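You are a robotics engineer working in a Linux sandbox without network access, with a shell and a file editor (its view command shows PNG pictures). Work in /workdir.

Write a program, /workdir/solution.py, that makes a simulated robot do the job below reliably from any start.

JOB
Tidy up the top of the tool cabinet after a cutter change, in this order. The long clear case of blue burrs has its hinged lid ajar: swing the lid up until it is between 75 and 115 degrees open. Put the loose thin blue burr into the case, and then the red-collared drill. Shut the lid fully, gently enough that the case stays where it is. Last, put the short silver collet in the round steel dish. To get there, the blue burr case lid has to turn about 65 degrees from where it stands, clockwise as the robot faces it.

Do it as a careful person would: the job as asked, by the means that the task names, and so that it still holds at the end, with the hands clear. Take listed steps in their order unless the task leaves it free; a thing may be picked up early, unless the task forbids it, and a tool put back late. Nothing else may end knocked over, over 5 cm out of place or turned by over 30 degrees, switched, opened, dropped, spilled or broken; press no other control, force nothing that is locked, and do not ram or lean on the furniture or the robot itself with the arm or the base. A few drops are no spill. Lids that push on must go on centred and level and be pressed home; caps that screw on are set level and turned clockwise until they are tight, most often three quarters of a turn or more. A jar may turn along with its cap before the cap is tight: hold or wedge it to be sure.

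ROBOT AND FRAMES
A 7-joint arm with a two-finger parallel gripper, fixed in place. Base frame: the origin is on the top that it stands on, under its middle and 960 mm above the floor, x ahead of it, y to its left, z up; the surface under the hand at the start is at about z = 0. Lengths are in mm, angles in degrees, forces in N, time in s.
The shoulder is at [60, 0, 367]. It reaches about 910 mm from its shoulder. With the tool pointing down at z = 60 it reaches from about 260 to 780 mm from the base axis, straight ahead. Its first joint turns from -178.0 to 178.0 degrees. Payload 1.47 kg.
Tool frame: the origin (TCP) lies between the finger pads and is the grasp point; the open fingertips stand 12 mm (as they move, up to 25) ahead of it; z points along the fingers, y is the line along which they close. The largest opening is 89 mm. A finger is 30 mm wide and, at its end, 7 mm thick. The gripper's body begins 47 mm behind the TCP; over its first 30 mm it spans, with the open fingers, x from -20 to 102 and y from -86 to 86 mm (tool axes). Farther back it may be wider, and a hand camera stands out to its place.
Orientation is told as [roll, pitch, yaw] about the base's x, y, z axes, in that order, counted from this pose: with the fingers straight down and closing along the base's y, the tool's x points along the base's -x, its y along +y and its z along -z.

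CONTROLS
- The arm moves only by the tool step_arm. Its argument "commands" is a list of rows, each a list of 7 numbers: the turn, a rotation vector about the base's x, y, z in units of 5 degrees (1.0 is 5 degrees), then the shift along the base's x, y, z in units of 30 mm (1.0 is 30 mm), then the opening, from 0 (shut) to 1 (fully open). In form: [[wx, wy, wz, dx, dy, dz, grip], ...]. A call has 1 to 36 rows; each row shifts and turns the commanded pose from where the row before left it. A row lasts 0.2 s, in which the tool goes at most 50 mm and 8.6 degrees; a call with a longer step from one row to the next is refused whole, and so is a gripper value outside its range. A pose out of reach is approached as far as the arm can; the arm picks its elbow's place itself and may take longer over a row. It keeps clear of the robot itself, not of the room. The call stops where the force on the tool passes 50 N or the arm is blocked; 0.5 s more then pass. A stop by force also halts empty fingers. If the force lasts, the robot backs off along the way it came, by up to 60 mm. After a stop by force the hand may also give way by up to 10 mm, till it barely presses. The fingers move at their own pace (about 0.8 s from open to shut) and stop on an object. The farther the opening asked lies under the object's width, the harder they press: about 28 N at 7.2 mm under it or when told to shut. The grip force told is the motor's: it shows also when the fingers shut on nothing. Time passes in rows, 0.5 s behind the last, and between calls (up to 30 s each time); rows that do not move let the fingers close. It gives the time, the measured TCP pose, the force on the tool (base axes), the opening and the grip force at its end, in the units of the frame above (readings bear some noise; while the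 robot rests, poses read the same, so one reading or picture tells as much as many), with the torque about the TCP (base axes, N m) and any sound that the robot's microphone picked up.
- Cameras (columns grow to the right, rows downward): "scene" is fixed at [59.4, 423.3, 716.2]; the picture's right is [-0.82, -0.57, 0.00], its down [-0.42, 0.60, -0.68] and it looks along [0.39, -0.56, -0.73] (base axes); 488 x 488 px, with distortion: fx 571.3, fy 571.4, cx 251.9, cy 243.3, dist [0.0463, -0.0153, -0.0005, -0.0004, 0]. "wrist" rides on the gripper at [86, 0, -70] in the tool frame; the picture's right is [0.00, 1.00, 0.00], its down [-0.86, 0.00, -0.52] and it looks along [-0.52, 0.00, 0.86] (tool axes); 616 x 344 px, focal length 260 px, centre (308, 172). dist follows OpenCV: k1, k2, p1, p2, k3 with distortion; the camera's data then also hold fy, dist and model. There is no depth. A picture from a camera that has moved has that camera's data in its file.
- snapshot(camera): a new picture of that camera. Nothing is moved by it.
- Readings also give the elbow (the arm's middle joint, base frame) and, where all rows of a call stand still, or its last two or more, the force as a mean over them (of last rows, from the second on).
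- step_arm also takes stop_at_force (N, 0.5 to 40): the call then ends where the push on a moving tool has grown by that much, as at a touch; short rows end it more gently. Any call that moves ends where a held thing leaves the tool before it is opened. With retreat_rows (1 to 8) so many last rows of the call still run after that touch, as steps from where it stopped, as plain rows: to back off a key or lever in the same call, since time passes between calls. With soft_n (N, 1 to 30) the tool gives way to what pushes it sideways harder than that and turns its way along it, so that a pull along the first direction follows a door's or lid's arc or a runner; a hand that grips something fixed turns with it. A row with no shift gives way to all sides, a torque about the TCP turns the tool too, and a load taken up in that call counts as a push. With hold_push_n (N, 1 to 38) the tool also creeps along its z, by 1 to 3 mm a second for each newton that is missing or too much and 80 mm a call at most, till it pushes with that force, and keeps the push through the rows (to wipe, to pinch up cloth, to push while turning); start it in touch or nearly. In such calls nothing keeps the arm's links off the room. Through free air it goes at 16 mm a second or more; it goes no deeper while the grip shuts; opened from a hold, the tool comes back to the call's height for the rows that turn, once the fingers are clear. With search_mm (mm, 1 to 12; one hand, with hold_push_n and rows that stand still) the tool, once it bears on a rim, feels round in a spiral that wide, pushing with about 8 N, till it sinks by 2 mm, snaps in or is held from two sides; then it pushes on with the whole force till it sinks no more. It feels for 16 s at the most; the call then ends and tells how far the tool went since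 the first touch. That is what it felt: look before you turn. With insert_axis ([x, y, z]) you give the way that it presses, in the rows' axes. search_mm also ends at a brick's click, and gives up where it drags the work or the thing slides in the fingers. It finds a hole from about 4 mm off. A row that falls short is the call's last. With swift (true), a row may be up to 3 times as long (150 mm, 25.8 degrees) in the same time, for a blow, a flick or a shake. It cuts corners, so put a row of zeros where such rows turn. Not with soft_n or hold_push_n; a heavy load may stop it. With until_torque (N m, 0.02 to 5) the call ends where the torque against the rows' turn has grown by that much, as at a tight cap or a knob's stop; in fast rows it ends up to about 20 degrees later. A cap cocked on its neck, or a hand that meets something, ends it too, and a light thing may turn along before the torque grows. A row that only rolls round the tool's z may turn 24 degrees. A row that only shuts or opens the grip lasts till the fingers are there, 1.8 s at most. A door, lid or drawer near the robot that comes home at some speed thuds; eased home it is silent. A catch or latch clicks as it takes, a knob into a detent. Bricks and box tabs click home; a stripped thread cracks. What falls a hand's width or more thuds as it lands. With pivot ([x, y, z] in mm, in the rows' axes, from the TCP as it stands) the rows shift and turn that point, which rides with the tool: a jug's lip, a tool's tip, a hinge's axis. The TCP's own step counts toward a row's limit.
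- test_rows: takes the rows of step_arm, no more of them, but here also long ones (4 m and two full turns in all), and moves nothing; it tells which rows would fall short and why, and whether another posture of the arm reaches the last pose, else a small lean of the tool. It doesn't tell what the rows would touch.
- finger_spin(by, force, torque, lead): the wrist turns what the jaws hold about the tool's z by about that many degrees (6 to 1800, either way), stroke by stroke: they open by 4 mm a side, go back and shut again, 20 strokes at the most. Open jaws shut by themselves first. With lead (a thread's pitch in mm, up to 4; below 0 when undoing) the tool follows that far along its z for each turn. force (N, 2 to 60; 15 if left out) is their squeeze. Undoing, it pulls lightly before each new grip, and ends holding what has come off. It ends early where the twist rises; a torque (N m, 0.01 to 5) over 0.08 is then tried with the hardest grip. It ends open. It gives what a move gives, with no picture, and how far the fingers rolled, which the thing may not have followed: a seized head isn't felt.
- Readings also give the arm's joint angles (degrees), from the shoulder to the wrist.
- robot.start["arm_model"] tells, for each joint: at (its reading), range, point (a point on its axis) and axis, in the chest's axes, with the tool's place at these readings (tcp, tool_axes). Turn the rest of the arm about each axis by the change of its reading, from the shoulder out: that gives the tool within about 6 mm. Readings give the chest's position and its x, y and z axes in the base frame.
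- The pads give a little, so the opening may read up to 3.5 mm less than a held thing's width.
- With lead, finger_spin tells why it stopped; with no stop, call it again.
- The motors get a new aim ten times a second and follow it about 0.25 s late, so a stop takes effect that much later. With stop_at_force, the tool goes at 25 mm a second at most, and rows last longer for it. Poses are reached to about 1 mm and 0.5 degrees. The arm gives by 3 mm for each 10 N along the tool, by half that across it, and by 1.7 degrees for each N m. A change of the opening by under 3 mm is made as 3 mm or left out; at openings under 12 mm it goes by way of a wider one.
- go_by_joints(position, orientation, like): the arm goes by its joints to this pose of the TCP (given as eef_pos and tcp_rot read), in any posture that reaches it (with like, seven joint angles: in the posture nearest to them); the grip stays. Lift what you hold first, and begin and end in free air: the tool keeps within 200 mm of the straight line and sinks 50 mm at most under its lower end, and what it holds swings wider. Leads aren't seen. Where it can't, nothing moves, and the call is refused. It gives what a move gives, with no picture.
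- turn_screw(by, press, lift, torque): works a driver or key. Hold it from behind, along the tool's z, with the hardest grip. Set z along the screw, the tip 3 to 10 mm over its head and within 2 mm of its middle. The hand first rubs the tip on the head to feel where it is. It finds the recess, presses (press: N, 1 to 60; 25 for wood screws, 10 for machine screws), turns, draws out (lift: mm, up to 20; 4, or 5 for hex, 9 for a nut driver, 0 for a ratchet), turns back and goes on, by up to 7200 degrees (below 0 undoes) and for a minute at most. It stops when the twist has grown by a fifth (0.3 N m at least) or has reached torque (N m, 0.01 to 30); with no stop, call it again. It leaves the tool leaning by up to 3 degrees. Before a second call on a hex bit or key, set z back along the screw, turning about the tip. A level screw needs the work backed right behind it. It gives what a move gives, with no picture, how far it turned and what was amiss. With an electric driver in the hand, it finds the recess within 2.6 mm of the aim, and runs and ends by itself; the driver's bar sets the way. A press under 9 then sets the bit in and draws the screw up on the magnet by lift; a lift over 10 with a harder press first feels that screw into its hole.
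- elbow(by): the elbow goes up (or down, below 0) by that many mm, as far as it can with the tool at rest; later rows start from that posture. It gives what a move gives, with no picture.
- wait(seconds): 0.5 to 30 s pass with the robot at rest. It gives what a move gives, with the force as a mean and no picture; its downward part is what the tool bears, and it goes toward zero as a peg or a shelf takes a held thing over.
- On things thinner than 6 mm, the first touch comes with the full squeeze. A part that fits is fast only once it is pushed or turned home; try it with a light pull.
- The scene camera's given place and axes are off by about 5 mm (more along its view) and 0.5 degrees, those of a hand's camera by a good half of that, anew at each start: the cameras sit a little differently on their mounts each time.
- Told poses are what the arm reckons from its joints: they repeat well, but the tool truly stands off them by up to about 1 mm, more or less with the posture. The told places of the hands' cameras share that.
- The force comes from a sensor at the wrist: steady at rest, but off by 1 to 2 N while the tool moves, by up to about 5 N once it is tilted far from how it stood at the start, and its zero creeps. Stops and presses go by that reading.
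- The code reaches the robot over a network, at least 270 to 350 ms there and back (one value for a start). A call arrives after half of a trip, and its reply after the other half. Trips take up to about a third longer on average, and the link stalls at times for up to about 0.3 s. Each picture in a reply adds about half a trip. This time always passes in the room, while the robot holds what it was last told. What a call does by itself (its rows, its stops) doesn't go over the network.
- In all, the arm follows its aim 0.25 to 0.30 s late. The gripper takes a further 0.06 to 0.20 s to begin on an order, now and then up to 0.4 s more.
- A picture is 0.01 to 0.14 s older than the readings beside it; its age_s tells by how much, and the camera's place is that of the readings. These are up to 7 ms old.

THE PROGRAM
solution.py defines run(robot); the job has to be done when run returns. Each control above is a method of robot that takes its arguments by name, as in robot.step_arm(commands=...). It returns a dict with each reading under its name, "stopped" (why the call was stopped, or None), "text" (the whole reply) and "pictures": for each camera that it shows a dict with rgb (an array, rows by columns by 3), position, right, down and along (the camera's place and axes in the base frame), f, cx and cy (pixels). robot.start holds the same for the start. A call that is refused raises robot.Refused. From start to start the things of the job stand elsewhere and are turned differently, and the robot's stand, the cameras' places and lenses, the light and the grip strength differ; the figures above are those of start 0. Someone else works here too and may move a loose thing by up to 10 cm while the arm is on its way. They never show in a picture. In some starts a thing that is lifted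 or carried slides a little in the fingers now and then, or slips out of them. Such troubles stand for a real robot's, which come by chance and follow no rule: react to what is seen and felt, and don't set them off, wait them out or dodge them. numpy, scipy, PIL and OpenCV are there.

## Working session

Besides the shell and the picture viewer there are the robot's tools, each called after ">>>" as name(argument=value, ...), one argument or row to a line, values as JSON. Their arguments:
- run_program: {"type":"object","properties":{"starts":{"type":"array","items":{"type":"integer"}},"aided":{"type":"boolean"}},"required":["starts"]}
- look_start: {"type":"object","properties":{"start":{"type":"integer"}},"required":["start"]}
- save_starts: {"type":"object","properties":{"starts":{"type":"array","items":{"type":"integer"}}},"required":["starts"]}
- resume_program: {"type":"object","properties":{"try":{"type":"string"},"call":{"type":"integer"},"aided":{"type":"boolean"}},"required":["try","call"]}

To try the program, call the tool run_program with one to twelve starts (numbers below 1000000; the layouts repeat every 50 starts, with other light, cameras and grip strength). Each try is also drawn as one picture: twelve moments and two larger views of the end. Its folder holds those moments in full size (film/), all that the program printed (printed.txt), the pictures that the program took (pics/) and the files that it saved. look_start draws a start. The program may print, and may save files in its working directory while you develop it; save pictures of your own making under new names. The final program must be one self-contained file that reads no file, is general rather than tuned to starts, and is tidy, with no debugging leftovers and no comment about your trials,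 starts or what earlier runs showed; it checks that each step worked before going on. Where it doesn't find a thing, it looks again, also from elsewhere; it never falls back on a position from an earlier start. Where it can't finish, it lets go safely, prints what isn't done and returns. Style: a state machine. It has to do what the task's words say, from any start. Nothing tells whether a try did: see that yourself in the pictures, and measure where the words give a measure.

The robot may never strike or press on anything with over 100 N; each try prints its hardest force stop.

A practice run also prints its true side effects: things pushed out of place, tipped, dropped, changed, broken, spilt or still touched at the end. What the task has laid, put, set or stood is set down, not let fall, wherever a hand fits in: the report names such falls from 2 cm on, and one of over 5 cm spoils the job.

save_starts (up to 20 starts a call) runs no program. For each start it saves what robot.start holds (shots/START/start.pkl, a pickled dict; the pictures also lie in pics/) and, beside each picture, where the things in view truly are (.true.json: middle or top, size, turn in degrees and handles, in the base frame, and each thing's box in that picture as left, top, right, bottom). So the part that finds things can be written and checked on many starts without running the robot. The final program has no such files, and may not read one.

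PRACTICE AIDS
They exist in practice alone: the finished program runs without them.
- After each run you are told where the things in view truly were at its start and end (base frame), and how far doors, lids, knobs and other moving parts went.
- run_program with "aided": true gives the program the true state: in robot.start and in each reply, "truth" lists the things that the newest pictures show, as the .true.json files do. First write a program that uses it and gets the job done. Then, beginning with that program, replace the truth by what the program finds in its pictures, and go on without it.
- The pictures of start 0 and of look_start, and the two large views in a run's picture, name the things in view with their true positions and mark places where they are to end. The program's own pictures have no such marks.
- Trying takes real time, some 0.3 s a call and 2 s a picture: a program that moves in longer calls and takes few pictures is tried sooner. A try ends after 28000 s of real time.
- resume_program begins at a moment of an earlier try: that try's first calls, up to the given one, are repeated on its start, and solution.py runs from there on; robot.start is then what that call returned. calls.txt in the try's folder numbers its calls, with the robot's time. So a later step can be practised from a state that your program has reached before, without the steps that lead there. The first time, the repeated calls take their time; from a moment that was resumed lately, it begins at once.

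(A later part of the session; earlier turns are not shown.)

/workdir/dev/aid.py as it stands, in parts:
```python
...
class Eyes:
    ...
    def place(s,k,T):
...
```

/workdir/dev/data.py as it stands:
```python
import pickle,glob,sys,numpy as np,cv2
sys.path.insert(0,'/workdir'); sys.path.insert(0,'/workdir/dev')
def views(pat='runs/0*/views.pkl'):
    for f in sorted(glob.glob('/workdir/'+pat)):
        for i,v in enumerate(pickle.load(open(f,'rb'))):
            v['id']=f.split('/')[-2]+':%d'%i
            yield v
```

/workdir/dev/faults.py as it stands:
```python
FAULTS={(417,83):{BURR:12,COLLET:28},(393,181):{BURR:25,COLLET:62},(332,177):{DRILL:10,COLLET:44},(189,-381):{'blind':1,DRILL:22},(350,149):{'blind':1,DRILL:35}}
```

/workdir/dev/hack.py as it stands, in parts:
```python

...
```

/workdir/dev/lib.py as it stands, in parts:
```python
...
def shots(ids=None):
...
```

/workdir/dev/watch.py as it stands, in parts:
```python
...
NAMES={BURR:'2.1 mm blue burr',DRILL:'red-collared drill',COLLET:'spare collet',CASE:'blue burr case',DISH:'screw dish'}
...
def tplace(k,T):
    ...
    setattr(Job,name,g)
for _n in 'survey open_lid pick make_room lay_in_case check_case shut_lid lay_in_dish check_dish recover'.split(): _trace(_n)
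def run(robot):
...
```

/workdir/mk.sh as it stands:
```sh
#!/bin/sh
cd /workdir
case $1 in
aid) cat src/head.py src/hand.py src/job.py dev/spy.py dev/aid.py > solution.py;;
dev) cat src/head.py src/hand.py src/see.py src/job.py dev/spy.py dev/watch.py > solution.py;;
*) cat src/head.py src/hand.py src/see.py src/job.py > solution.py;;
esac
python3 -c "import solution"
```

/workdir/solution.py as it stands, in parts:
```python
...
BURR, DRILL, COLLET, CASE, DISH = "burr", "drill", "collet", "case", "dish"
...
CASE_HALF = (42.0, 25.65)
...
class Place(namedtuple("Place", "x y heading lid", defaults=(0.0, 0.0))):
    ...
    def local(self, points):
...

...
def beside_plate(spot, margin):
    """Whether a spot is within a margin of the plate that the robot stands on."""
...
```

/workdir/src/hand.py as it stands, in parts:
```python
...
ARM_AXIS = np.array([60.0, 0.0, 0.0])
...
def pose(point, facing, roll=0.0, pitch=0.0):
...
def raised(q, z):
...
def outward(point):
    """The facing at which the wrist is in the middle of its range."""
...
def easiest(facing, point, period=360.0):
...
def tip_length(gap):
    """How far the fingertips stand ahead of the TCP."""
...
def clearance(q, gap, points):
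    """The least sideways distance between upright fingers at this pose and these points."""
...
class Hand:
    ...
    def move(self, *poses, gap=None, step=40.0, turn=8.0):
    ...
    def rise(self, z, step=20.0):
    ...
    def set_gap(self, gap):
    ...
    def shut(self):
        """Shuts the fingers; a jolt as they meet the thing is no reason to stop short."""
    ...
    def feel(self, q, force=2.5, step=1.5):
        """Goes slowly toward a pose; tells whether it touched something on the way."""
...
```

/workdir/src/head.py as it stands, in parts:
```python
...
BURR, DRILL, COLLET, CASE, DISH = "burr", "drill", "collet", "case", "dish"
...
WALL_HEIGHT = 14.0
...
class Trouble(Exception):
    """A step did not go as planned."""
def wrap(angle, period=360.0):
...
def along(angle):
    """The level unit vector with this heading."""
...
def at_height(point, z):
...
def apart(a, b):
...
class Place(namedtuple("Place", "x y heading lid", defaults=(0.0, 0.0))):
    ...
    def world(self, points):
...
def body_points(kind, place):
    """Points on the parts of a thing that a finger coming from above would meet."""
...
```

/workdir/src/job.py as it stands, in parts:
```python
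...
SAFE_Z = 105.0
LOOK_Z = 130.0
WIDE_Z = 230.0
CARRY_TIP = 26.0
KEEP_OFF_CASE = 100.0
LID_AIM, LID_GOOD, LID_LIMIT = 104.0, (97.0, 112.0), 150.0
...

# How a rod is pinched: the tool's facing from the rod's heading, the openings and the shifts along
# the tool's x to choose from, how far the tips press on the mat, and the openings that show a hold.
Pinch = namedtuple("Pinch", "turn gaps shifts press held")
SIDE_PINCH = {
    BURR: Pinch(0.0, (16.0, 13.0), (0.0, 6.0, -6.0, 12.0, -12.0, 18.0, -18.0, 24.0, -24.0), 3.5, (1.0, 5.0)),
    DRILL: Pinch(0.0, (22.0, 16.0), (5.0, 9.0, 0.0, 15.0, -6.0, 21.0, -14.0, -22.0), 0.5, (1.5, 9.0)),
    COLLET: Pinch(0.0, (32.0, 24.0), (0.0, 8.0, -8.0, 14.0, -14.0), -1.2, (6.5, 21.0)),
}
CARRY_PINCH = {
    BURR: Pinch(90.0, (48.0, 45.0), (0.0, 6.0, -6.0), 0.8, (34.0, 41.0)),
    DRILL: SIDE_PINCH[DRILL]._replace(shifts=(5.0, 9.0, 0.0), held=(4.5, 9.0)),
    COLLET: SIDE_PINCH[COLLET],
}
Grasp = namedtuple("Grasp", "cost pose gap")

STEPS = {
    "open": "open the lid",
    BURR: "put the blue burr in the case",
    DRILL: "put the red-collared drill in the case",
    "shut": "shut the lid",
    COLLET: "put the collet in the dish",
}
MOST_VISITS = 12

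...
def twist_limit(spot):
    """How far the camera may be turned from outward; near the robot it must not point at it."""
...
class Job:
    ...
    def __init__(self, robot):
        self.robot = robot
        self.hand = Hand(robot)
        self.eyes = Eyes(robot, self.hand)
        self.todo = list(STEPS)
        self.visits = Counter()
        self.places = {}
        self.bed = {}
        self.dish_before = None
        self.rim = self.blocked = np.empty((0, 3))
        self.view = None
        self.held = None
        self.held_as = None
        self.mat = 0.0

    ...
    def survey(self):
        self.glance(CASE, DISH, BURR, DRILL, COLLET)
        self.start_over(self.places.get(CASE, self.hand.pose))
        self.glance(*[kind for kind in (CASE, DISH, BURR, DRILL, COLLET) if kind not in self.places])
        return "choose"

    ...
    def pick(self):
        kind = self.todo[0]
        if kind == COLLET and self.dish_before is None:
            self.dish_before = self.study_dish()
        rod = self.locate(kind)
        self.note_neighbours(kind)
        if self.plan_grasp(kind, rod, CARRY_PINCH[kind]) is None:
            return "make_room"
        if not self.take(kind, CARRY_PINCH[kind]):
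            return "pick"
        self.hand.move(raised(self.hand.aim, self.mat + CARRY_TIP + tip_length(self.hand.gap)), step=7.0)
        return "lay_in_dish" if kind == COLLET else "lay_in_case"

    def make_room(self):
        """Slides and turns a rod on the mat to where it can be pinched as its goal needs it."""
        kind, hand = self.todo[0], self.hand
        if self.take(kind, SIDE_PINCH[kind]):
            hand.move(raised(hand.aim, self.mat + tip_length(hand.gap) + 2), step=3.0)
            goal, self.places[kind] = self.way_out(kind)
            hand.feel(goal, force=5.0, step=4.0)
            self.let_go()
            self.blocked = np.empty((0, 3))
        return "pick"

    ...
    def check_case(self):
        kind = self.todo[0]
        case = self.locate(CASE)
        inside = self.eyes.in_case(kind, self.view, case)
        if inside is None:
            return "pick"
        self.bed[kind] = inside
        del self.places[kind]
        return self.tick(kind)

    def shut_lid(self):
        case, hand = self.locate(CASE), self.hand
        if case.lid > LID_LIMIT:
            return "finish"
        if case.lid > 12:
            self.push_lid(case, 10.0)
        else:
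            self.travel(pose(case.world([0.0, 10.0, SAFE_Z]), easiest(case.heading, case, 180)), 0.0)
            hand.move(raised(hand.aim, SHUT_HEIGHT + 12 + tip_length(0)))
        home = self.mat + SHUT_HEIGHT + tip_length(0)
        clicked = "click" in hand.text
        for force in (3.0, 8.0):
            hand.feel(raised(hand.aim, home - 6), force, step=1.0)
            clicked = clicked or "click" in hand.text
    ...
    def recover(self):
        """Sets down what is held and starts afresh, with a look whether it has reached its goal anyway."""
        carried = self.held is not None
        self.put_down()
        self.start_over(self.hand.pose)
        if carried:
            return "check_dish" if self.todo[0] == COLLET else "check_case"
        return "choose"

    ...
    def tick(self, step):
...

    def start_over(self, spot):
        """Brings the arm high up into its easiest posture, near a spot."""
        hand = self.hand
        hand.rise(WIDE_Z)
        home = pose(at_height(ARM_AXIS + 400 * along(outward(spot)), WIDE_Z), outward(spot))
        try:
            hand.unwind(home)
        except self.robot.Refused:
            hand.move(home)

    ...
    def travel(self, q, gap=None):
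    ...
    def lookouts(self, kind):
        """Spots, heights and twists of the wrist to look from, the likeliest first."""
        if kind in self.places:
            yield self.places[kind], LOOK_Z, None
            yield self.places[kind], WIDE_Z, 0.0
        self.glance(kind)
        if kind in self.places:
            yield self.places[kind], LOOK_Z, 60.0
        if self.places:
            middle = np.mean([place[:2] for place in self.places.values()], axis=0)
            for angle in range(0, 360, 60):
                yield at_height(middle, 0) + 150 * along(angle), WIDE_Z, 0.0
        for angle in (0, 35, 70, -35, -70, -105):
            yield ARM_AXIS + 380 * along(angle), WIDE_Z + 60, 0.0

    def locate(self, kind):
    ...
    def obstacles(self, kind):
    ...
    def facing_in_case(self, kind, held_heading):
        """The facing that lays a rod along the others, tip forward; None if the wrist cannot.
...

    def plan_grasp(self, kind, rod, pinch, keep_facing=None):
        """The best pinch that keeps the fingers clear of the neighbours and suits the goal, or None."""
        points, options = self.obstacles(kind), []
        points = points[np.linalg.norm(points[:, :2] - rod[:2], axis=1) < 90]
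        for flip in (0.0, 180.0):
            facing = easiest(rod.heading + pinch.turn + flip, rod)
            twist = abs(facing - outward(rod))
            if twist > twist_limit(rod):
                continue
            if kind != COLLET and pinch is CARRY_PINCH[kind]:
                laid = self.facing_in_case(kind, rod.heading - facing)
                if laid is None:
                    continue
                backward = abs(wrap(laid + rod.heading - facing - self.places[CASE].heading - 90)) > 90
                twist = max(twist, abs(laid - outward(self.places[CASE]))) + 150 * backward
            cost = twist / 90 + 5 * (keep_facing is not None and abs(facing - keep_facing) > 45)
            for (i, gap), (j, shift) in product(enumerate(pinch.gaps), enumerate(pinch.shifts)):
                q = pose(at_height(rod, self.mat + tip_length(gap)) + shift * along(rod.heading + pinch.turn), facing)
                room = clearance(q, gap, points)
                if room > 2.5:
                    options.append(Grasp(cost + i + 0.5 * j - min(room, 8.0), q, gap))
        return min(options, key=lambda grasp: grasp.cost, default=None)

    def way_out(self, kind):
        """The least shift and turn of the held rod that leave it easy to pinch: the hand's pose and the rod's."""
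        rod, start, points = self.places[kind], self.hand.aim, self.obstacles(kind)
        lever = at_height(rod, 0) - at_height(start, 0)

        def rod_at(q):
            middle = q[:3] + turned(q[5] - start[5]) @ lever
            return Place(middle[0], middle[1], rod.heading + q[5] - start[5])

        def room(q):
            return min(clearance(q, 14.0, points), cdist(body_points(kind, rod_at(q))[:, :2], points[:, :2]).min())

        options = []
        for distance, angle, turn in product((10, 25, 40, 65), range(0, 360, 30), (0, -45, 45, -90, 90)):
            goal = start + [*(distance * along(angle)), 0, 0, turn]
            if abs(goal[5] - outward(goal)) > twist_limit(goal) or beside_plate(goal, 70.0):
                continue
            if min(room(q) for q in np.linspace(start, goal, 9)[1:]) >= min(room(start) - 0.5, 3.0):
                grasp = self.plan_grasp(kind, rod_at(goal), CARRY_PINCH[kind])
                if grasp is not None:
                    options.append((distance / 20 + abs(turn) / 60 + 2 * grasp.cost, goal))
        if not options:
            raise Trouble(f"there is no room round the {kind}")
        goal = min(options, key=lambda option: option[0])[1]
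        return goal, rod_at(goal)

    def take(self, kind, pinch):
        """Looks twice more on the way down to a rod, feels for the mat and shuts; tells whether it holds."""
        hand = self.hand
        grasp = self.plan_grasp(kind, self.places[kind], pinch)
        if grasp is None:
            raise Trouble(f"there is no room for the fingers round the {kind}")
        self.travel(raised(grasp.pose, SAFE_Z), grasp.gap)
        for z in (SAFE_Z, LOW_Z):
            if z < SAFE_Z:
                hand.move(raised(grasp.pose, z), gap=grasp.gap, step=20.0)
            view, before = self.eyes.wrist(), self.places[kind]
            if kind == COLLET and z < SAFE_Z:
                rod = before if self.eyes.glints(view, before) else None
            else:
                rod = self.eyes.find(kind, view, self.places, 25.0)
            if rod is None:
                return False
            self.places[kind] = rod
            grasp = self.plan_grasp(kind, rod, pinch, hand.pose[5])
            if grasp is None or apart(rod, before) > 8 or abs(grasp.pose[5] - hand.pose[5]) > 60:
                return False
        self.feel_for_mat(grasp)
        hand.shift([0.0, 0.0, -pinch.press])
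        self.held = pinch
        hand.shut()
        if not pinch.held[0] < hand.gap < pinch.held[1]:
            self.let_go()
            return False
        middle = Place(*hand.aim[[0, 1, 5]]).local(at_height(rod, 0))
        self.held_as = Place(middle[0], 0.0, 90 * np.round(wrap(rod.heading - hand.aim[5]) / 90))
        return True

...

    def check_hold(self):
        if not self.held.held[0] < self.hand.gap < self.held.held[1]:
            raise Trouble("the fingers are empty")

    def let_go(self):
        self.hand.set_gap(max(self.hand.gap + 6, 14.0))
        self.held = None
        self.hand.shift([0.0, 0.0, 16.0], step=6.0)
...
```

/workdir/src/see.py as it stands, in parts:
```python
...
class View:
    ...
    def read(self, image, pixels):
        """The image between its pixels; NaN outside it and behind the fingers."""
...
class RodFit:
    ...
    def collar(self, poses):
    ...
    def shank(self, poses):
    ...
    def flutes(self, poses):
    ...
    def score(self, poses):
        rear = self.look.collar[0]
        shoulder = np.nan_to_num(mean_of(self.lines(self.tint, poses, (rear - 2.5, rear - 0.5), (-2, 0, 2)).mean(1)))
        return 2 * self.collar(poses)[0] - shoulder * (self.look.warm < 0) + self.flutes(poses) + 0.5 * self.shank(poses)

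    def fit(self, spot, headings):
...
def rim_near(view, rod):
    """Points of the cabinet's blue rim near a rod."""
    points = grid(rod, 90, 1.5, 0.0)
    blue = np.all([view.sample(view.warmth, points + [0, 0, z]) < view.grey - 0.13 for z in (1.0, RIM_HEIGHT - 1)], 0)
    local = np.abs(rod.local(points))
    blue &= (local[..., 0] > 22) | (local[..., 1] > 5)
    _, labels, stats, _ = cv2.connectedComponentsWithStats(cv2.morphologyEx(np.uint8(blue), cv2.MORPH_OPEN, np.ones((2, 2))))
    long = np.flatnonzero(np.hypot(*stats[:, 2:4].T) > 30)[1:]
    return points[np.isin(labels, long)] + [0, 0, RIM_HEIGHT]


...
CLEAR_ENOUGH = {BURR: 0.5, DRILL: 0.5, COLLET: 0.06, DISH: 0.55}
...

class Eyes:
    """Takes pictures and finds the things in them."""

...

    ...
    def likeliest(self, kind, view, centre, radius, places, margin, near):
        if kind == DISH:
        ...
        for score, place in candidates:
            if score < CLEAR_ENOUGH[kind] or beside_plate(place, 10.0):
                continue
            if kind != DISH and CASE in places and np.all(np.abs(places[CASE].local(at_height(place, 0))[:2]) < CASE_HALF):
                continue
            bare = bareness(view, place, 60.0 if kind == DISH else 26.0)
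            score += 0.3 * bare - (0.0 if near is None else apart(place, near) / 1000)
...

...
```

```bash
cd /workdir && cp -r src /workdir/dev/src_v026 && python3 - <<'E'
import re
p='src/job.py'; s=open(p).read()
def rep(a,b,n=1):
    global s
    assert s.count(a)==n,(a,s.count(a))
    s=s.replace(a,b)
i=s.index('# How a rod is pinched'); j=s.index('STEPS = {')
s=s[:i]+'''# How a rod is pinched: the tool's facing from the rod's heading, the openings and the shifts along
# the tool's x to choose from, how far the tips press on the mat, and the openings that show a hold.
Pinch = namedtuple("Pinch", "turn gaps shifts press held")
BY_ENDS = Pinch(90.0, (48.0, 45.0), (0.0, 6.0, -6.0, 11.0, -11.0), 0.8, (34.0, 41.0))
BY_SHAFT = Pinch(0.0, (16.0, 13.0), (0.0, 6.0, -6.0, 12.0, -12.0, 18.0, -18.0, 24.0, -24.0), 3.5, (1.0, 5.0))
BY_COLLAR = Pinch(0.0, (22.0, 16.0), (5.0, 9.0, 0.0, 15.0, -6.0, 21.0, -14.0, -22.0), 0.5, (1.5, 9.0))
BY_BODY = Pinch(0.0, (32.0, 26.0), (0.0, 8.0, -8.0, 13.0, -13.0), -1.2, (6.5, 23.0))
TO_SLIDE = {
    BURR: (BY_ENDS, BY_SHAFT),
    DRILL: (BY_COLLAR, BY_ENDS),
    COLLET: tuple(BY_BODY._replace(turn=turn) for turn in (0.0, 90.0, 45.0, -45.0)),
}
TO_CARRY = {
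    BURR: (BY_ENDS._replace(shifts=BY_ENDS.shifts[:3]),),
    DRILL: (BY_COLLAR._replace(shifts=BY_COLLAR.shifts[:3], held=(4.5, 9.0)),),
    COLLET: TO_SLIDE[COLLET],
}
Grasp = namedtuple("Grasp", "cost pose gap pinch")

# A collar farther forward in the case than this means that the rod's end may rest on the front wall.
COLLAR_LIMIT = {BURR: 8.5, DRILL: 15.5}

'''+s[j:]
rep('''        self.start_over(self.places.get(CASE, self.hand.pose))
''','''        self.start_over()
''')
rep('''        if self.plan_grasp(kind, rod, CARRY_PINCH[kind]) is None:
            return "make_room"
        if not self.take(kind, CARRY_PINCH[kind]):''','''        if self.plan_grasp(kind, rod, TO_CARRY) is None:
            return "make_room"
        if not self.take(kind, TO_CARRY):''')
rep('self.take(kind, SIDE_PINCH[kind])','self.take(kind, TO_SLIDE)')
rep('''        self.bed[kind] = inside
        del self.places[kind]
        return self.tick(kind)
''','''        self.bed[kind] = inside
        if inside.y > COLLAR_LIMIT[kind] and self.visits["tuck_in", kind] < 2:
            return "tuck_in"
        del self.places[kind]
        return self.tick(kind)

    def tuck_in(self):
        """Sweeps the shut fingertips over the front wall, which slides a rod that rests on it into the case."""
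        case, hand = self.places[CASE], self.hand
        across, z = self.bed[self.todo[0]].x, self.mat + WALL_HEIGHT + 1.0 + tip_length(0)
        start, end = (pose(case.world([across, y, z]), easiest(case.heading, case, 180)) for y in (58.0, 30.0))
        self.travel(raised(start, SAFE_Z), 0.0)
        hand.move(start, step=15.0)
        hand.feel(end, force=4.0, step=2.0)
        hand.move(start, step=10.0)
        return "check_case"
''')
rep('''        self.start_over(self.hand.pose)
''','''        self.start_over()
''')
rep('''    def start_over(self, spot):
        """Brings the arm high up into its easiest posture, near a spot."""
        hand = self.hand
        hand.rise(WIDE_Z)
        home = pose(at_height(ARM_AXIS + 400 * along(outward(spot)), WIDE_Z), outward(spot))
''','''    def middle(self):
        """The middle of the things found so far, or else the spot that the scene camera is aimed at."""
        if self.places:
            return at_height(np.mean([place[:2] for place in self.places.values()], axis=0), 0)
        position, direction = (np.asarray(self.robot.start["pictures"]["scene"][key]) for key in ("position", "along"))
        return at_height(position - direction * (position[2] - AIMED_Z) / direction[2], 0)

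    def start_over(self):
        """Brings the arm into its easiest posture, high above the cabinet."""
        hand, facing = self.hand, outward(self.places.get(CASE, self.middle()))
        hand.rise(WIDE_Z)
        home = pose(at_height(ARM_AXIS + 400 * along(facing), WIDE_Z), facing)
''')
rep('''        if self.places:
            middle = np.mean([place[:2] for place in self.places.values()], axis=0)
            for angle in range(0, 360, 60):
                yield at_height(middle, 0) + 150 * along(angle), WIDE_Z, 0.0
        for angle in (0, 35, 70, -35, -70, -105):
            yield ARM_AXIS + 380 * along(angle), WIDE_Z + 60, 0.0
''','''        middle = self.middle()
        yield middle, WIDE_Z, 0.0
        for angle in range(0, 360, 60):
            yield middle + 140 * along(angle), WIDE_Z, 0.0
''')
rep('WIDE_Z = 230.0\n','WIDE_Z = 230.0\nAIMED_Z = 175.0\n')
i=s.index('    def plan_grasp'); j=s.index('    def way_out')
s=s[:i]+'''    def plan_grasp(self, kind, rod, purpose, keep_facing=None):
        """The best pinch that keeps the fingers clear of the neighbours and suits the purpose, or None."""
        points, options = self.obstacles(kind), []
        points = points[np.linalg.norm(points[:, :2] - rod[:2], axis=1) < 90]
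        for (rank, pinch), flip in product(enumerate(purpose[kind]), (0.0, 180.0)):
            facing = easiest(rod.heading + pinch.turn + flip, rod)
            twist = abs(facing - outward(rod))
            if twist > twist_limit(rod):
                continue
            if kind != COLLET and purpose is TO_CARRY:
                laid = self.facing_in_case(kind, rod.heading - facing)
                if laid is None:
                    continue
                backward = abs(wrap(laid + rod.heading - facing - self.places[CASE].heading - 90)) > 90
                twist = max(twist, abs(laid - outward(self.places[CASE]))) + 150 * backward
            cost = 2.5 * rank + twist / 90 + 5 * (keep_facing is not None and abs(facing - keep_facing) > 40)
            for (i, gap), (j, shift) in product(enumerate(pinch.gaps), enumerate(pinch.shifts)):
                q = pose(at_height(rod, self.mat + tip_length(gap)) + shift * along(rod.heading + pinch.turn), facing)
                room = clearance(q, gap, points)
                if room > 2.5:
                    options.append(Grasp(cost + i + 0.5 * j - min(room, 8.0), q, gap, pinch))
        return min(options, key=lambda grasp: grasp.cost, default=None)

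'''+s[j:]
rep('''            return min(clearance(q, 14.0, points), cdist(body_points(kind, rod_at(q))[:, :2], points[:, :2]).min())
''','''            body = body_points(kind, rod_at(q))
            return min(clearance(q, self.release_gap(), points), cdist(body[:, :2], points[:, :2]).min())
''')
rep('self.plan_grasp(kind, rod_at(goal), CARRY_PINCH[kind])','self.plan_grasp(kind, rod_at(goal), TO_CARRY)')
rep('def take(self, kind, pinch):','def take(self, kind, purpose):')
rep('self.plan_grasp(kind, self.places[kind], pinch)','self.plan_grasp(kind, self.places[kind], purpose)')
rep('self.plan_grasp(kind, rod, pinch, hand.pose[5])','self.plan_grasp(kind, rod, purpose, hand.pose[5])')
rep('''        hand.shift([0.0, 0.0, -pinch.press])
        self.held = pinch
        hand.shut()
        if not pinch.held[0] < hand.gap < pinch.held[1]:
''','''        hand.shift([0.0, 0.0, -grasp.pinch.press])
        self.held = grasp.pinch
        hand.shut()
        if not self.holds():
''')
rep('''    def check_hold(self):
        if not self.held.held[0] < self.hand.gap < self.held.held[1]:
            raise Trouble("the fingers are empty")

    def let_go(self):
        self.hand.set_gap(max(self.hand.gap + 6, 14.0))
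''','''    def holds(self):
        return self.held.held[0] < self.hand.gap < self.held.held[1]

    def check_hold(self):
        if not self.holds():
            raise Trouble("the fingers are empty")

    def release_gap(self):
        return max(self.hand.gap + 6, 14.0)

    def let_go(self):
        self.hand.set_gap(self.release_gap())
''')
s=s.replace('self.held.held','self.pinch.held').replace('self.held =','self.pinch =').replace('self.held is','self.pinch is')
open(p,'w').write(s)
E
grep -n "self.held\b" src/job.py; sed -i "s/lay_in_case check_case shut_lid/lay_in_case check_case tuck_in shut_lid/" dev/watch.py
cd dev; python3 - <<'E'
from lib import *
D={}
for v in shots():
    if v['cam']!='scene': continue
    A=v['all']; P={k:tplace(k,A) for k in NAMES}
    for k in P: D.setdefault(k,[]).append(apart(P[k],P[CASE]))
for k in D: print(k,round(min(D[k])),round(max(D[k])))
E
```

```text
burr 70 167
drill 83 172
collet 84 174
case 0 0
dish 105 275
```

```bash
cd /workdir && python3 - <<'E'
p='src/see.py'; s=open(p).read()
def rep(a,b,n=1):
    global s
    assert s.count(a)==n,(a,s.count(a))
    s=s.replace(a,b)
rep('''            if score < CLEAR_ENOUGH[kind] or beside_plate(place, 10.0):
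                continue
            if kind != DISH and CASE in places and np.all(np.abs(places[CASE].local(at_height(place, 0))[:2]) < CASE_HALF):
                continue
''','''            if score < CLEAR_ENOUGH[kind] or not on_cabinet(place, places.get(CASE)):
                continue
''')
rep('''class Eyes:
''','''def on_cabinet(spot, case):
    """Whether a loose thing can lie at this spot: not on the robot's plate, in the case, or far from the case."""
    if beside_plate(spot, 10.0):
        return False
    return case is None or apart(spot, case) < 400 and np.any(np.abs(case.local(at_height(spot, 0))[:2]) > CASE_HALF)


class Eyes:
''')
rep('''        return 2 * self.collar(poses)[0] - shoulder * (self.look.warm < 0) + self.flutes(poses) + 0.5 * self.shank(poses)
''','''        colour = 2 * self.collar(poses)[0] - shoulder * (self.look.warm < 0)
        return colour + self.flutes(poses) + 0.5 * self.shank(poses)
''')
rep('''    _, labels, stats, _ = cv2.connectedComponentsWithStats(cv2.morphologyEx(np.uint8(blue), cv2.MORPH_OPEN, np.ones((2, 2))))
''','''    blue = cv2.morphologyEx(np.uint8(blue), cv2.MORPH_OPEN, np.ones((2, 2)))
    _, labels, stats, _ = cv2.connectedComponentsWithStats(blue)
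''')
open(p,'w').write(s)
E
awk 'length>120{print FILENAME": "FNR}' src/*.py; ./mk.sh dev; cat dev/hack.py dev/faults.py >> solution.py; python3 -c "import solution"
```

```text
(no output)
```

>>> run_program(
  starts=[0,1,2,4,9],
  aided=true,
)

```text
start 0: the program ran to its end; ended at 478 s after 296 calls; force stops 0; side effects: none; picture: runs/027_start0/film.png
truly, at the start (base frame, mm): blue burr case lid middle [420.0, 77.0, 28.0], turned to 29.9 degrees (shut 0.0, open 175.0); 2.1 mm blue burr middle [430.0, 220.0, 1.0], turned 180.0 degrees; blue burr case middle [417.0, 83.0, 7.0], turned 28.0 degrees; red-collared drill middle [350.0, 220.0, 3.0], turned 180.0 degrees; spare collet middle [350.0, -11.0, 5.0], turned 180.0 degrees; screw dish middle [487.0, -110.0, 11.0], turned -12.0 degrees; 1.8 mm blue burr middle [435.0, 88.0, 7.0], turned 28.0 degrees; 1.7 mm blue burr middle [429.0, 84.0, 7.0], turned 28.0 degrees; 1.6 mm blue burr middle [422.0, 81.0, 7.0], turned 28.0 degrees; 1.5 mm blue burr middle [416.0, 78.0, 7.0], turned 28.0 degrees; 1.4 mm blue burr middle [409.0, 74.0, 7.0], turned 28.0 degrees; 1.2 mm blue burr middle [403.0, 71.0, 7.0], turned 28.0 degrees; collared gold burr middle [396.0, 67.0, 7.0], turned 28.0 degrees; 1.0 mm blue burr middle [390.0, 64.0, 7.0], turned 28.0 degrees; spare nut middle [484.0, -87.0, 4.0], turned 8.0 degrees; spare nut middle [470.0, -96.0, 4.0], turned -12.0 degrees
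truly, at the end (base frame, mm): blue burr case lid middle [417.0, 81.0, 15.0], turned to -0.0 degrees (shut 0.0, open 175.0); 2.1 mm blue burr middle [438.0, 96.0, 7.0], turned 29.0 degrees; blue burr case middle [417.0, 80.0, 7.0], turned 28.0 degrees; red-collared drill middle [445.0, 98.0, 8.0], turned 4.0 degrees; spare collet middle [466.0, -95.0, 11.0], turned 166.0 degrees; screw dish middle [487.0, -110.0, 11.0], turned -12.0 degrees; 1.8 mm blue burr middle [435.0, 86.0, 7.0], turned 28.0 degrees; 1.7 mm blue burr middle [429.0, 82.0, 7.0], turned 28.0 degrees; 1.6 mm blue burr middle [422.0, 79.0, 7.0], turned 28.0 degrees; 1.5 mm blue burr middle [416.0, 75.0, 7.0], turned 28.0 degrees; 1.4 mm blue burr middle [409.0, 72.0, 7.0], turned 28.0 degrees; 1.2 mm blue burr middle [403.0, 68.0, 7.0], turned 28.0 degrees; collared gold burr middle [396.0, 65.0, 7.0], turned 28.0 degrees; 1.0 mm blue burr middle [390.0, 61.0, 7.0], turned 28.0 degrees; spare nut middle [484.0, -87.0, 4.0], turned 8.0 degrees; spare nut middle [470.0, -96.0, 4.0], turned -12.0 degrees
truly, parts that move: blue burr case lid turns from 0 (shut) to 175 (open) degrees: 29.9 at the start, -0 to 103 on the way, -0 at the end; top tool cabinet drawer slides from 0 (shut) to 375 (open) mm: 0 at the start, 0 to 0 on the way, 0 at the end; second tool cabinet drawer slides from 0 (shut) to 375 (open) mm: 0 at the start, 0 to 0 on the way, 0 at the end; voltage dial turns from 0 (shut) to 270 (open) degrees: 0 at the start, 0 to 0 on the way, 0 at the end; parts scale tare button slides from 0 (shut) to 2 (open) mm: -0 at the start, -0 to -0 on the way, -0 at the end
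   19.6    0. ]] > pick:collet [49 search collet NONE] [50 search collet NONE] [scene collet [617. 205.]] [52 search collet [-374.7  174.6   22.5    0. ]] > pick:collet [54 search collet [-371.8  186.6  -85.2    0. ]] > pick:collet [56 search collet NONE] [57 search collet NONE] [scene collet [617. 205.]] [59 search collet NONE] [60 search collet NONE] [61 search collet [  -4.3 -190.8  -60.7    0. ]] [62 search collet NONE] [63 search collet NONE] [64 search collet [-384.9  -76.8   48.5    0. ]] [65 search collet NONE] [66 search collet NONE] [67 search collet NONE] [68 search collet [ 112.2 -152.4  -76.1    0. ]] [69 search collet [ 203.5 -232.2   14.1    0. ]] > pick:collet [71 search collet NONE] [72 search collet NONE] [scene collet [ 129. -163.]] [74 search collet NONE] [75 search collet [ 143.6 -300.   -86.2    0. ]] [76 search collet NONE] [77 search collet NONE] [78 search collet [  33.4 -174.8  -13.8    0. ]] [79 search collet [ 131.  -247.    83.4    0. ]] > pick:collet [81 search collet NONE] [82 search collet NONE] [scene collet [ 128. -160.]] [84 search collet NONE] [85 search collet [ 142.1 -295.6  -89.4    0. ]] [86 search collet NONE] [87 search collet NONE] [88 search collet NONE] [89 search collet NONE] [90 search collet [ 167.7 -307.7   12.8    0. ]] [91 search collet NONE] [92 search collet NONE] [93 search collet [ 206.4 -201.7   13.8    0. ]] [94 search collet NONE] pick: the collet is not found
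> recover > pick:collet [95 search collet NONE] [96 search collet NONE] [scene collet [ 128. -161.]] [98 search collet NONE] [99 search collet [ 143.1 -298.6   89.6    0. ]] [100 search collet NONE] [101 search collet NONE] [102 search collet NONE] [103 search collet NONE] [104 search collet [ 169.6 -308.2   15.1    0. ]] [105 search collet NONE] [106 search collet NONE] [107 search collet [ 207.7 -202.4   12.9    0. ]] [108 search collet NONE] pick: the collet is not found
> recover > pick:collet [109 search collet NONE] [110 search collet NONE] [scene collet [ 128. -161.]] [112 search collet NONE] [113 search collet [ 143.6 -298.5  -84.8    0. ]] [114 search collet NONE] [115 search collet NONE] [116 search collet [  -2.4 -194.5   84.5    0. ]] [117 search collet NONE] [118 search collet NONE] [119 search collet [ 168.2 -308.4   14.1    0. ]] [120 search collet NONE] [121 search collet NONE] [122 search collet [ 207.7 -201.8   12.3    0. ]] [123 search collet NONE] pick: the collet is not found
> recover Not done: put the collet in the dish

start 1: the program ran to its end; ended at 299 s after 170 calls; force stops 0; side effects: none; picture: runs/027_start1/film.png
truly, at the start (base frame, mm): blue burr case lid middle [395.0, 175.0, 28.0], turned to 29.9 degrees (shut 0.0, open 175.0); 2.1 mm blue burr middle [430.0, 270.0, 1.0], turned 180.0 degrees; blue burr case middle [393.0, 181.0, 7.0], turned 21.0 degrees; red-collared drill middle [350.0, 270.0, 3.0], turned 180.0 degrees; spare collet middle [350.0, 39.0, 5.0], turned 180.0 degrees; screw dish middle [463.0, -39.0, 11.0], turned -128.0 degrees; spare nut middle [472.0, -19.0, 4.0], turned -88.0 degrees; spare nut middle [483.0, -29.0, 4.0], turned -128.0 degrees; spare nut middle [485.0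, -46.0, 4.0], turned -108.0 degrees; 1.4 mm blue burr middle [384.0, 173.0, 7.0], turned 21.0 degrees; 1.5 mm blue burr middle [391.0, 176.0, 7.0], turned 21.0 degrees; 1.2 mm blue burr middle [377.0, 170.0, 7.0], turned 21.0 degrees; 1.6 mm blue burr middle [398.0, 178.0, 7.0], turned 21.0 degrees; collared gold burr middle [371.0, 168.0, 7.0], turned 21.0 degrees; 1.7 mm blue burr middle [405.0, 181.0, 7.0], turned 21.0 degrees; 1.0 mm blue burr middle [364.0, 165.0, 7.0], turned 21.0 degrees
truly, at the end (base frame, mm): blue burr case lid middle [394.0, 178.0, 15.0], turned to -0.0 degrees (shut 0.0, open 175.0); 2.1 mm blue burr middle [417.0, 189.0, 7.0], turned 22.0 degrees; blue burr case middle [394.0, 178.0, 7.0], turned 21.0 degrees; red-collared drill middle [423.0, 191.0, 8.0], turned -1.0 degrees; spare collet middle [469.0, -37.0, 6.0], turned -13.0 degrees; screw dish middle [463.0, -39.0, 11.0], turned -128.0 degrees; spare nut middle [472.0, -19.0, 4.0], turned -88.0 degrees; spare nut middle [483.0, -29.0, 4.0], turned -128.0 degrees; spare nut middle [485.0, -46.0, 4.0], turned -108.0 degrees; 1.4 mm blue burr middle [385.0, 170.0, 7.0], turned 21.0 degrees; 1.2 mm blue burr middle [378.0, 167.0, 7.0], turned 21.0 degrees; 1.5 mm blue burr middle [392.0, 173.0, 7.0], turned 21.0 degrees; collared gold burr middle [371.0, 165.0, 7.0], turned 21.0 degrees; 1.6 mm blue burr middle [399.0, 175.0, 7.0], turned 21.0 degrees; 1.0 mm blue burr middle [365.0, 162.0, 7.0], turned 21.0 degrees; 1.7 mm blue burr middle [406.0, 178.0, 7.0], turned 21.0 degrees
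truly, parts that move: blue burr case lid turns from 0 (shut) to 175 (open) degrees: 29.9 at the start, -0 to 100.4 on the way, -0 at the end; top tool cabinet drawer slides from 0 (shut) to 375 (open) mm: 0 at the start, 0 to 0 on the way, 0 at the end
{'burr': 25, 'collet': 62}
> survey > open_lid > open_lid > pick:burr > lay_in_case:burr [forced drop] lay_in_case: the fingers are empty
> recover > check_case:burr [bed None ([26.0, 23.2, 16.0], 90) lid 101] > pick:burr [11 search burr NONE] [12 search burr NONE] [scene burr [381. 221.]] [14 search burr [11.4 -1.  -4.5  0. ]] > make_room:burr [15 find burr [ 9.7 -0.2 -1.5  0. ]] [16 find burr [ 7.2 -0.1 -1.5  0. ]] > pick:burr > lay_in_case:burr [hand guess -1.9 seen -1.5/0 true -2.4 z1.7 tilt 90] > check_case:burr [bed (25.5, 4.0) ([25.4, 2.0, 7.0], 90) lid 100] > pick:drill > lay_in_case:drill [hand guess -5.9 seen -6.6/0 true -6.3 z3.3 tilt 88] > check_case:drill [bed (31.0, 12.0) ([31.7, 1.7, 8.0], 106) lid 101] > shut_lid > pick:collet > lay_in_dish:collet [forced drop] lay_in_dish: the fingers are empty
> recover > check_dish:collet [added 0] > pick:collet > lay_in_dish:collet > check_dish:collet [added 111] Done.

start 2: the program ran to its end; ended at 240 s after 132 calls; force stops 0; side effects: none; picture: runs/027_start2/film.png
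truly, at the start (base frame, mm): blue burr case lid middle [337.0, 182.0, 28.0], turned to 29.9 degrees (shut 0.0, open 175.0); 2.1 mm blue burr middle [380.0, 270.0, 1.0], turned 180.0 degrees; blue burr case middle [332.0, 177.0, 7.0], turned 135.0 degrees; red-collared drill middle [300.0, 270.0, 3.0], turned 180.0 degrees; spare collet middle [300.0, 39.0, 5.0], turned 180.0 degrees; screw dish middle [290.0, -38.0, 11.0], turned 179.0 degrees; spare nut middle [310.0, -48.0, 4.0], turned 179.0 degrees; spare nut middle [298.0, -60.0, 4.0], turned -161.0 degrees; spare nut middle [311.0, -33.0, 4.0], turned -141.0 degrees; bench supply plug middle [728.0, -17.0, -75.0], turned 180.0 degrees; 1.0 mm blue burr middle [358.0, 156.0, 7.0], turned 135.0 degrees; collared gold burr middle [353.0, 161.0, 7.0], turned 135.0 degrees
truly, at the end (base frame, mm): blue burr case lid middle [334.0, 178.0, 15.0], turned to -0.0 degrees (shut 0.0, open 175.0); 2.1 mm blue burr middle [315.0, 196.0, 7.0], turned 134.0 degrees; blue burr case middle [334.0, 178.0, 7.0], turned 135.0 degrees; red-collared drill middle [307.0, 199.0, 7.0], turned 111.0 degrees; spare collet middle [302.0, -39.0, 9.0], turned -105.0 degrees; screw dish middle [290.0, -38.0, 11.0], turned 179.0 degrees; spare nut middle [310.0, -48.0, 4.0], turned 179.0 degrees; spare nut middle [311.0, -33.0, 4.0], turned -141.0 degrees; spare nut middle [298.0, -60.0, 4.0], turned -161.0 degrees; 1.0 mm blue burr middle [360.0, 157.0, 7.0], turned 134.0 degrees; collared gold burr middle [355.0, 163.0, 7.0], turned 134.0 degrees; 1.2 mm blue burr middle [350.0, 168.0, 7.0], turned 134.0 degrees; 1.4 mm blue burr middle [345.0, 173.0, 7.0], turned 134.0 degrees; 1.5 mm blue burr middle [340.0, 178.0, 7.0], turned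 135.0 degrees; 1.6 mm blue burr middle [334.0, 184.0, 7.0], turned 135.0 degrees; 1.7 mm blue burr middle [329.0, 189.0, 7.0], turned 135.0 degrees
truly, parts that move: blue burr case lid turns from 0 (shut) to 175 (open) degrees: 29.9 at the start, -0 to 100.9 on the way, -0 at the end; top tool cabinet drawer slides from 0 (shut) to 375 (open) mm: 0 at the start, 0 to 0 on the way, 0 at the end; second tool cabinet drawer slides from 0 (shut) to 375 (open) mm: 0 at the start, 0 to 0 on the way, 0 at the end
{'drill': 10, 'collet': 44}
> survey > open_lid > open_lid > pick:burr > lay_in_case:burr [hand guess -5.2 seen -5.5/0 true -8.1 z1.2 tilt 90] > check_case:burr [bed (25.5, 3.0) ([25.4, 1.9, 7.0], 90) lid 101] > pick:drill > lay_in_case:drill [forced drop] lay_in_case: the fingers are empty
> recover > check_case:drill [bed (36.0, 20.0) ([34.5, 8.4, 12.0], 76) lid 101] > tuck_in:drill > check_case:drill [bed (31.5, 14.0) ([33.1, 5.5, 7.0], 102) lid 101] > shut_lid > pick:collet > lay_in_dish:collet [forced drop] lay_in_dish: the fingers are empty
> recover > check_dish:collet [added 0] > pick:collet > lay_in_dish:collet > check_dish:collet [added 77] Done.

start 4: the program ran to its end; ended at 146 s after 61 calls; force stops 0; side effects: none; picture: runs/027_start4/film.png
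truly, at the start (base frame, mm): blue burr case lid middle [185.0, -386.0, 28.0], turned to 29.9 degrees (shut 0.0, open 175.0); 2.1 mm blue burr middle [270.0, -430.0, 1.0], turned 90.0 degrees; blue burr case middle [189.0, -381.0, 7.0], turned -40.0 degrees; red-collared drill middle [270.0, -350.0, 3.0], turned 90.0 degrees; spare collet middle [39.0, -350.0, 5.0], turned 90.0 degrees; screw dish middle [79.0, -223.0, 11.0], turned -71.0 degrees; 1.8 mm blue burr middle [201.0, -396.0, 7.0], turned -40.0 degrees; 1.7 mm blue burr middle [195.0, -391.0, 7.0], turned -40.0 degrees; 1.6 mm blue burr middle [189.0, -386.0, 7.0], turned -40.0 degrees; 1.5 mm blue burr middle [184.0, -382.0, 7.0], turned -40.0 degrees; 1.4 mm blue burr middle [178.0, -377.0, 7.0], turned -40.0 degrees; 1.2 mm blue burr middle [173.0, -372.0, 7.0], turned -40.0 degrees; collared gold burr middle [167.0, -368.0, 7.0], turned -40.0 degrees; 1.0 mm blue burr middle [161.0, -363.0, 7.0], turned -40.0 degrees; spare nut middle [97.0, -208.0, 4.0], turned -51.0 degrees
truly, at the end (base frame, mm): blue burr case lid middle [185.0, -386.0, 28.0], turned to 29.9 degrees (shut 0.0, open 175.0); 2.1 mm blue burr middle [270.0, -430.0, 1.0], turned 90.0 degrees; blue burr case middle [189.0, -381.0, 7.0], turned -40.0 degrees; red-collared drill middle [270.0, -350.0, 3.0], turned 90.0 degrees; spare collet middle [39.0, -350.0, 5.0], turned 90.0 degrees; screw dish middle [79.0, -223.0, 11.0], turned -71.0 degrees; 1.8 mm blue burr middle [201.0, -396.0, 7.0], turned -40.0 degrees; 1.7 mm blue burr middle [195.0, -391.0, 7.0], turned -40.0 degrees; 1.6 mm blue burr middle [189.0, -386.0, 7.0], turned -40.0 degrees; 1.5 mm blue burr middle [184.0, -382.0, 7.0], turned -40.0 degrees; 1.4 mm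 blue burr middle [178.0, -377.0, 7.0], turned -40.0 degrees; 1.2 mm blue burr middle [173.0, -372.0, 7.0], turned -40.0 degrees; collared gold burr middle [167.0, -368.0, 7.0], turned -40.0 degrees; 1.0 mm blue burr middle [161.0, -363.0, 7.0], turned -40.0 degrees; spare nut middle [97.0, -208.0, 4.0], turned -51.0 degrees; spare nut middle [82.0, -201.0, 4.0], turned -71.0 degrees
truly, parts that move: blue burr case lid turns from 0 (shut) to 175 (open) degrees: 29.9 at the start, 29.9 to 29.9 on the way, 29.9 at the end; top tool cabinet drawer slides from 0 (shut) to 375 (open) mm: 0 at the start, 0 to 0 on the way, 0 at the end
{'blind': 1, 'drill': 22}
> survey > open_lid open_lid: the arm fell short
> recover > open_lid open_lid: the arm fell short
> recover > open_lid open_lid: the arm fell short
> recover > open_lid open_lid: the arm fell short
> recover > open_lid open_lid: the arm fell short
> recover > open_lid open_lid: the arm fell short
> recover > open_lid open_lid: the arm fell short
> recover > open_lid open_lid: the arm fell short
> recover > open_lid open_lid: the arm fell short
> recover > open_lid open_lid: the arm fell short
> recover > open_lid open_lid: the arm fell short
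> recover > open_lid open_lid: the arm fell short
> recover Not done: open the lid
Not done: put the blue burr in the case
Not done: put the red-collared drill in the case
Not done: shut the lid
Not done: put the collet in the dish

start 9: the program ran to its end; ended at 252 s after 148 calls; force stops 0; side effects: none; picture: runs/027_start9/film.png
truly, at the start (base frame, mm): blue burr case lid middle [350.0, 142.0, 28.0], turned to 29.9 degrees (shut 0.0, open 175.0); 2.1 mm blue burr middle [380.0, 270.0, 1.0], turned 180.0 degrees; blue burr case middle [350.0, 149.0, 7.0], turned 0.0 degrees; red-collared drill middle [300.0, 270.0, 3.0], turned 180.0 degrees; spare collet middle [300.0, 39.0, 5.0], turned 180.0 degrees; screw dish middle [197.0, -49.0, 11.0], turned 149.0 degrees; top tool cabinet drawer middle [180.0, 219.0, -88.0], slid to 0.0 (shut 0.0, open 375.0); 1.0 mm blue burr middle [317.0, 145.0, 7.0], turned 0.0 degrees; collared gold burr middle [324.0, 145.0, 7.0], turned 0.0 degrees; 1.2 mm blue burr middle [332.0, 145.0, 7.0], turned 0.0 degrees; 1.4 mm blue burr middle [339.0, 145.0, 7.0], turned 0.0 degrees
truly, at the end (base frame, mm): blue burr case lid middle [350.0, 145.0, 15.0], turned to -0.0 degrees (shut 0.0, open 175.0); 2.1 mm blue burr middle [376.0, 144.0, 7.0], turned -2.0 degrees; blue burr case middle [350.0, 144.0, 7.0], turned -1.0 degrees; red-collared drill middle [386.0, 149.0, 8.0], turned 4.0 degrees; spare collet middle [199.0, -47.0, 6.0], turned 70.0 degrees; screw dish middle [197.0, -49.0, 11.0], turned 149.0 degrees; spare nut middle [218.0, -56.0, 4.0], turned -171.0 degrees; spare nut middle [209.0, -68.0, 4.0], turned 149.0 degrees; spare nut middle [192.0, -72.0, 4.0], turned 169.0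 degrees; 1.0 mm blue burr middle [317.0, 141.0, 7.0], turned -1.0 degrees; collared gold burr middle [324.0, 141.0, 7.0], turned -1.0 degrees; 1.2 mm blue burr middle [332.0, 141.0, 7.0], turned -1.0 degrees; 1.4 mm blue burr middle [339.0, 141.0, 7.0], turned -1.0 degrees; 1.5 mm blue burr middle [347.0, 141.0, 7.0], turned -1.0 degrees; 1.6 mm blue burr middle [354.0, 141.0, 7.0], turned -1.0 degrees; 1.7 mm blue burr middle [361.0, 140.0, 7.0], turned -1.0 degrees
truly, parts that move: blue burr case lid turns from 0 (shut) to 175 (open) degrees: 29.9 at the start, -0 to 103.1 on the way, -0 at the end; top tool cabinet drawer slides from 0 (shut) to 375 (open) mm: 0 at the start, 0 to 0 on the way, 0 at the end
{'blind': 1, 'drill': 35}
> survey > open_lid > open_lid > pick:burr > lay_in_case:burr [hand guess -0.5 seen -0.5/0 true -0.8 z1.8 tilt 90] > check_case:burr [bed (26.0, 1.0) ([26.0, -0.5, 7.0], 90) lid 103] > pick:drill > lay_in_case:drill [forced drop] lay_in_case: the fingers are empty
> recover > check_case:drill [bed None ([33.4, 36.6, 10.0], 118) lid 103] > pick:drill [19 search drill [ 2.8 -0.1 26.2  0. ]] > make_room:drill [20 find drill [ 2.3  2.1 33.   0. ]] [21 find drill [ 2.4  2.1 37.2  0. ]] > pick:drill > lay_in_case:drill [hand guess -5.5 seen -6.0/0 true -4.6 z3.0 tilt 89] > check_case:drill [bed (34.0, 13.0) ([35.9, 3.3, 9.0], 107) lid 104] > shut_lid > pick:collet > lay_in_dish:collet > check_dish:collet [added 225] Done.
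```

```bash
cd /workdir && head -c 2500 runs/027_start0/printed.txt; echo; head -12 runs/027_start4/log.txt | cut -c1-400
```

```text
{'burr': 12, 'collet': 28}
> survey > open_lid > open_lid > pick:burr > lay_in_case:burr [forced drop] lay_in_case: the fingers are empty
> recover > check_case:burr [bed (23.5, 14.0) ([24.9, 10.6, 12.0], 75) lid 103] > tuck_in:burr > check_case:burr [bed (25.5, 6.0) ([25.6, 3.4, 7.0], 90) lid 103] > pick:drill > lay_in_case:drill [hand guess -5.7 seen -5.9/0 true -4.9 z3.6 tilt 90] > check_case:drill [bed (33.5, 12.0) ([33.6, 1.4, 9.0], 107) lid 103] > shut_lid > pick:collet > lay_in_dish:collet [forced drop] lay_in_dish: the fingers are empty
> recover > check_dish:collet [added 2] > pick:collet [28 search collet NONE] [29 search collet [ 125.7 -183.1   13.     0. ]] [30 search collet NONE] [scene collet [617. 205.]] [32 search collet [-374.6  175.3   22.1    0. ]] > pick:collet [34 search collet NONE] [35 search collet NONE] [scene collet [617. 205.]] [37 search collet [-375.1  174.6   20.6    0. ]] > pick:collet [39 search collet NONE] [40 search collet NONE] [scene collet [617. 205.]] [42 search collet [-375.   175.2   15.2    0. ]] > pick:collet [44 search collet NONE] [45 search collet NONE] [scene collet [617. 205.]] [47 search collet [-374.8  175.3   19.6    0. ]] > pick:collet [49 search collet NONE] [50 search collet NONE] [scene collet [617. 205.]] [52 search collet [-374.7  174.6   22.5    0. ]] > pick:collet [54 search collet [-371.8  186.6  -85.2    0. ]] > pick:collet [56 search collet NONE] [57 search collet NONE] [scene collet [617. 205.]] [59 search collet NONE] [60 search collet NONE] [61 search collet [  -4.3 -190.8  -60.7    0. ]] [62 search collet NONE] [63 search collet NONE] [64 search collet [-384.9  -76.8   48.5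    0. ]] [65 search collet NONE] [66 search collet NONE] [67 search collet NONE] [68 search collet [ 112.2 -152.4  -76.1    0. ]] [69 search collet [ 203.5 -232.2   14.1    0. ]] > pick:collet [71 search collet NONE] [72 search collet NONE] [scene collet [ 129. -163.]] [74 search collet NONE] [75 search collet [ 143.6 -300.   -86.2    0. ]] [76 search collet NONE] [77 search collet NONE] [78 search collet [  33.4 -174.8  -13.8    0. ]] [79 search collet [ 131.  -247.    83.4    0. ]] > pick:collet [81 search collet NONE] [82 search collet NONE] [scene collet [ 128. -160.]] [84 search collet NONE] [85 search collet [ 142.1 -295.6  -89.4    0. ]] [86 search collet NONE] [87 search collet NONE] [88 search collet NONE] [89 search collet NONE] [90 search collet [ 167.7 -307.7   12.8    0. ]] [91 search collet NONE] [92 search 
1 survey:open go_b 0  [231.4, -361.6, 230.2] [0, 0, 115] F [0.1, 0.0, -0.1] gap 88.9 J [-58, -5, -6, 139, 0, 45, 0] 3.3  
2 open_lid:open step 5  [159.5, -207.7, 229.6] [0, 0, 115] F [0.2, 0.0, -0.1] gap 88.9 J [-81, -46, 19, 169, 17, 56, -12] 5.9  
3 open_lid:open snapshot {'camera': 'wrist'}
4 open_lid:open step 16  [166.0, -145.7, 217.0] [0, 0, 132] F [-0.1, -0.2, 0.1] gap 88.9 J [-76, -67, 28, 178, 28, 69, -27] 11.2  
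5 recover:open step 1  [165.9, -145.8, 229.8] [0, 0, 132] F [0.1, 0.0, -0.1] gap 88.9 J [-77, -68, 26, 176, 26, 72, -27] 12.2  
6 recover:open go_b 0  [232.1, -361.4, 230.3] [0, 0, 115] F [0.1, 0.2, 0.0] gap 88.9 J [-64, -5, 0, 139, 0, 45, 0] 15.0  
7 open_lid:open step 5  [158.7, -207.6, 229.7] [0, 0, 115] F [0.0, 0.0, -0.1] gap 88.9 J [-81, -47, 19, 170, 16, 56, -13] 17.6  
8 open_lid:open snapshot {'camera': 'wrist'}
9 open_lid:open step 16  [165.6, -145.6, 217.0] [0, 0, 132] F [0.2, -0.1, -0.2] gap 88.9 J [-76, -67, 28, 178, 28, 69, -27] 22.8  
10 recover:open step 1  [165.4, -145.5, 230.0] [0, 0, 132] F [0.1, -0.1, 0.1] gap 88.9 J [-77, -69, 26, 176, 26, 72, -27] 23.9  
11 recover:open go_b 0  [231.7, -362.0, 229.6] [0, 0, 116] F [-0.2, 0.2, 0.2] gap 88.9 J [-63, -4, -1, 139, 0, 45, 0] 26.4  
12 open_lid:open step 5  [158.4, -207.8, 229.6] [0, 0, 115] F [0.5, 0.0, 0.1] gap 88.9 J [-81, -47, 19, 170, 17, 56, -13] 28.9  
```

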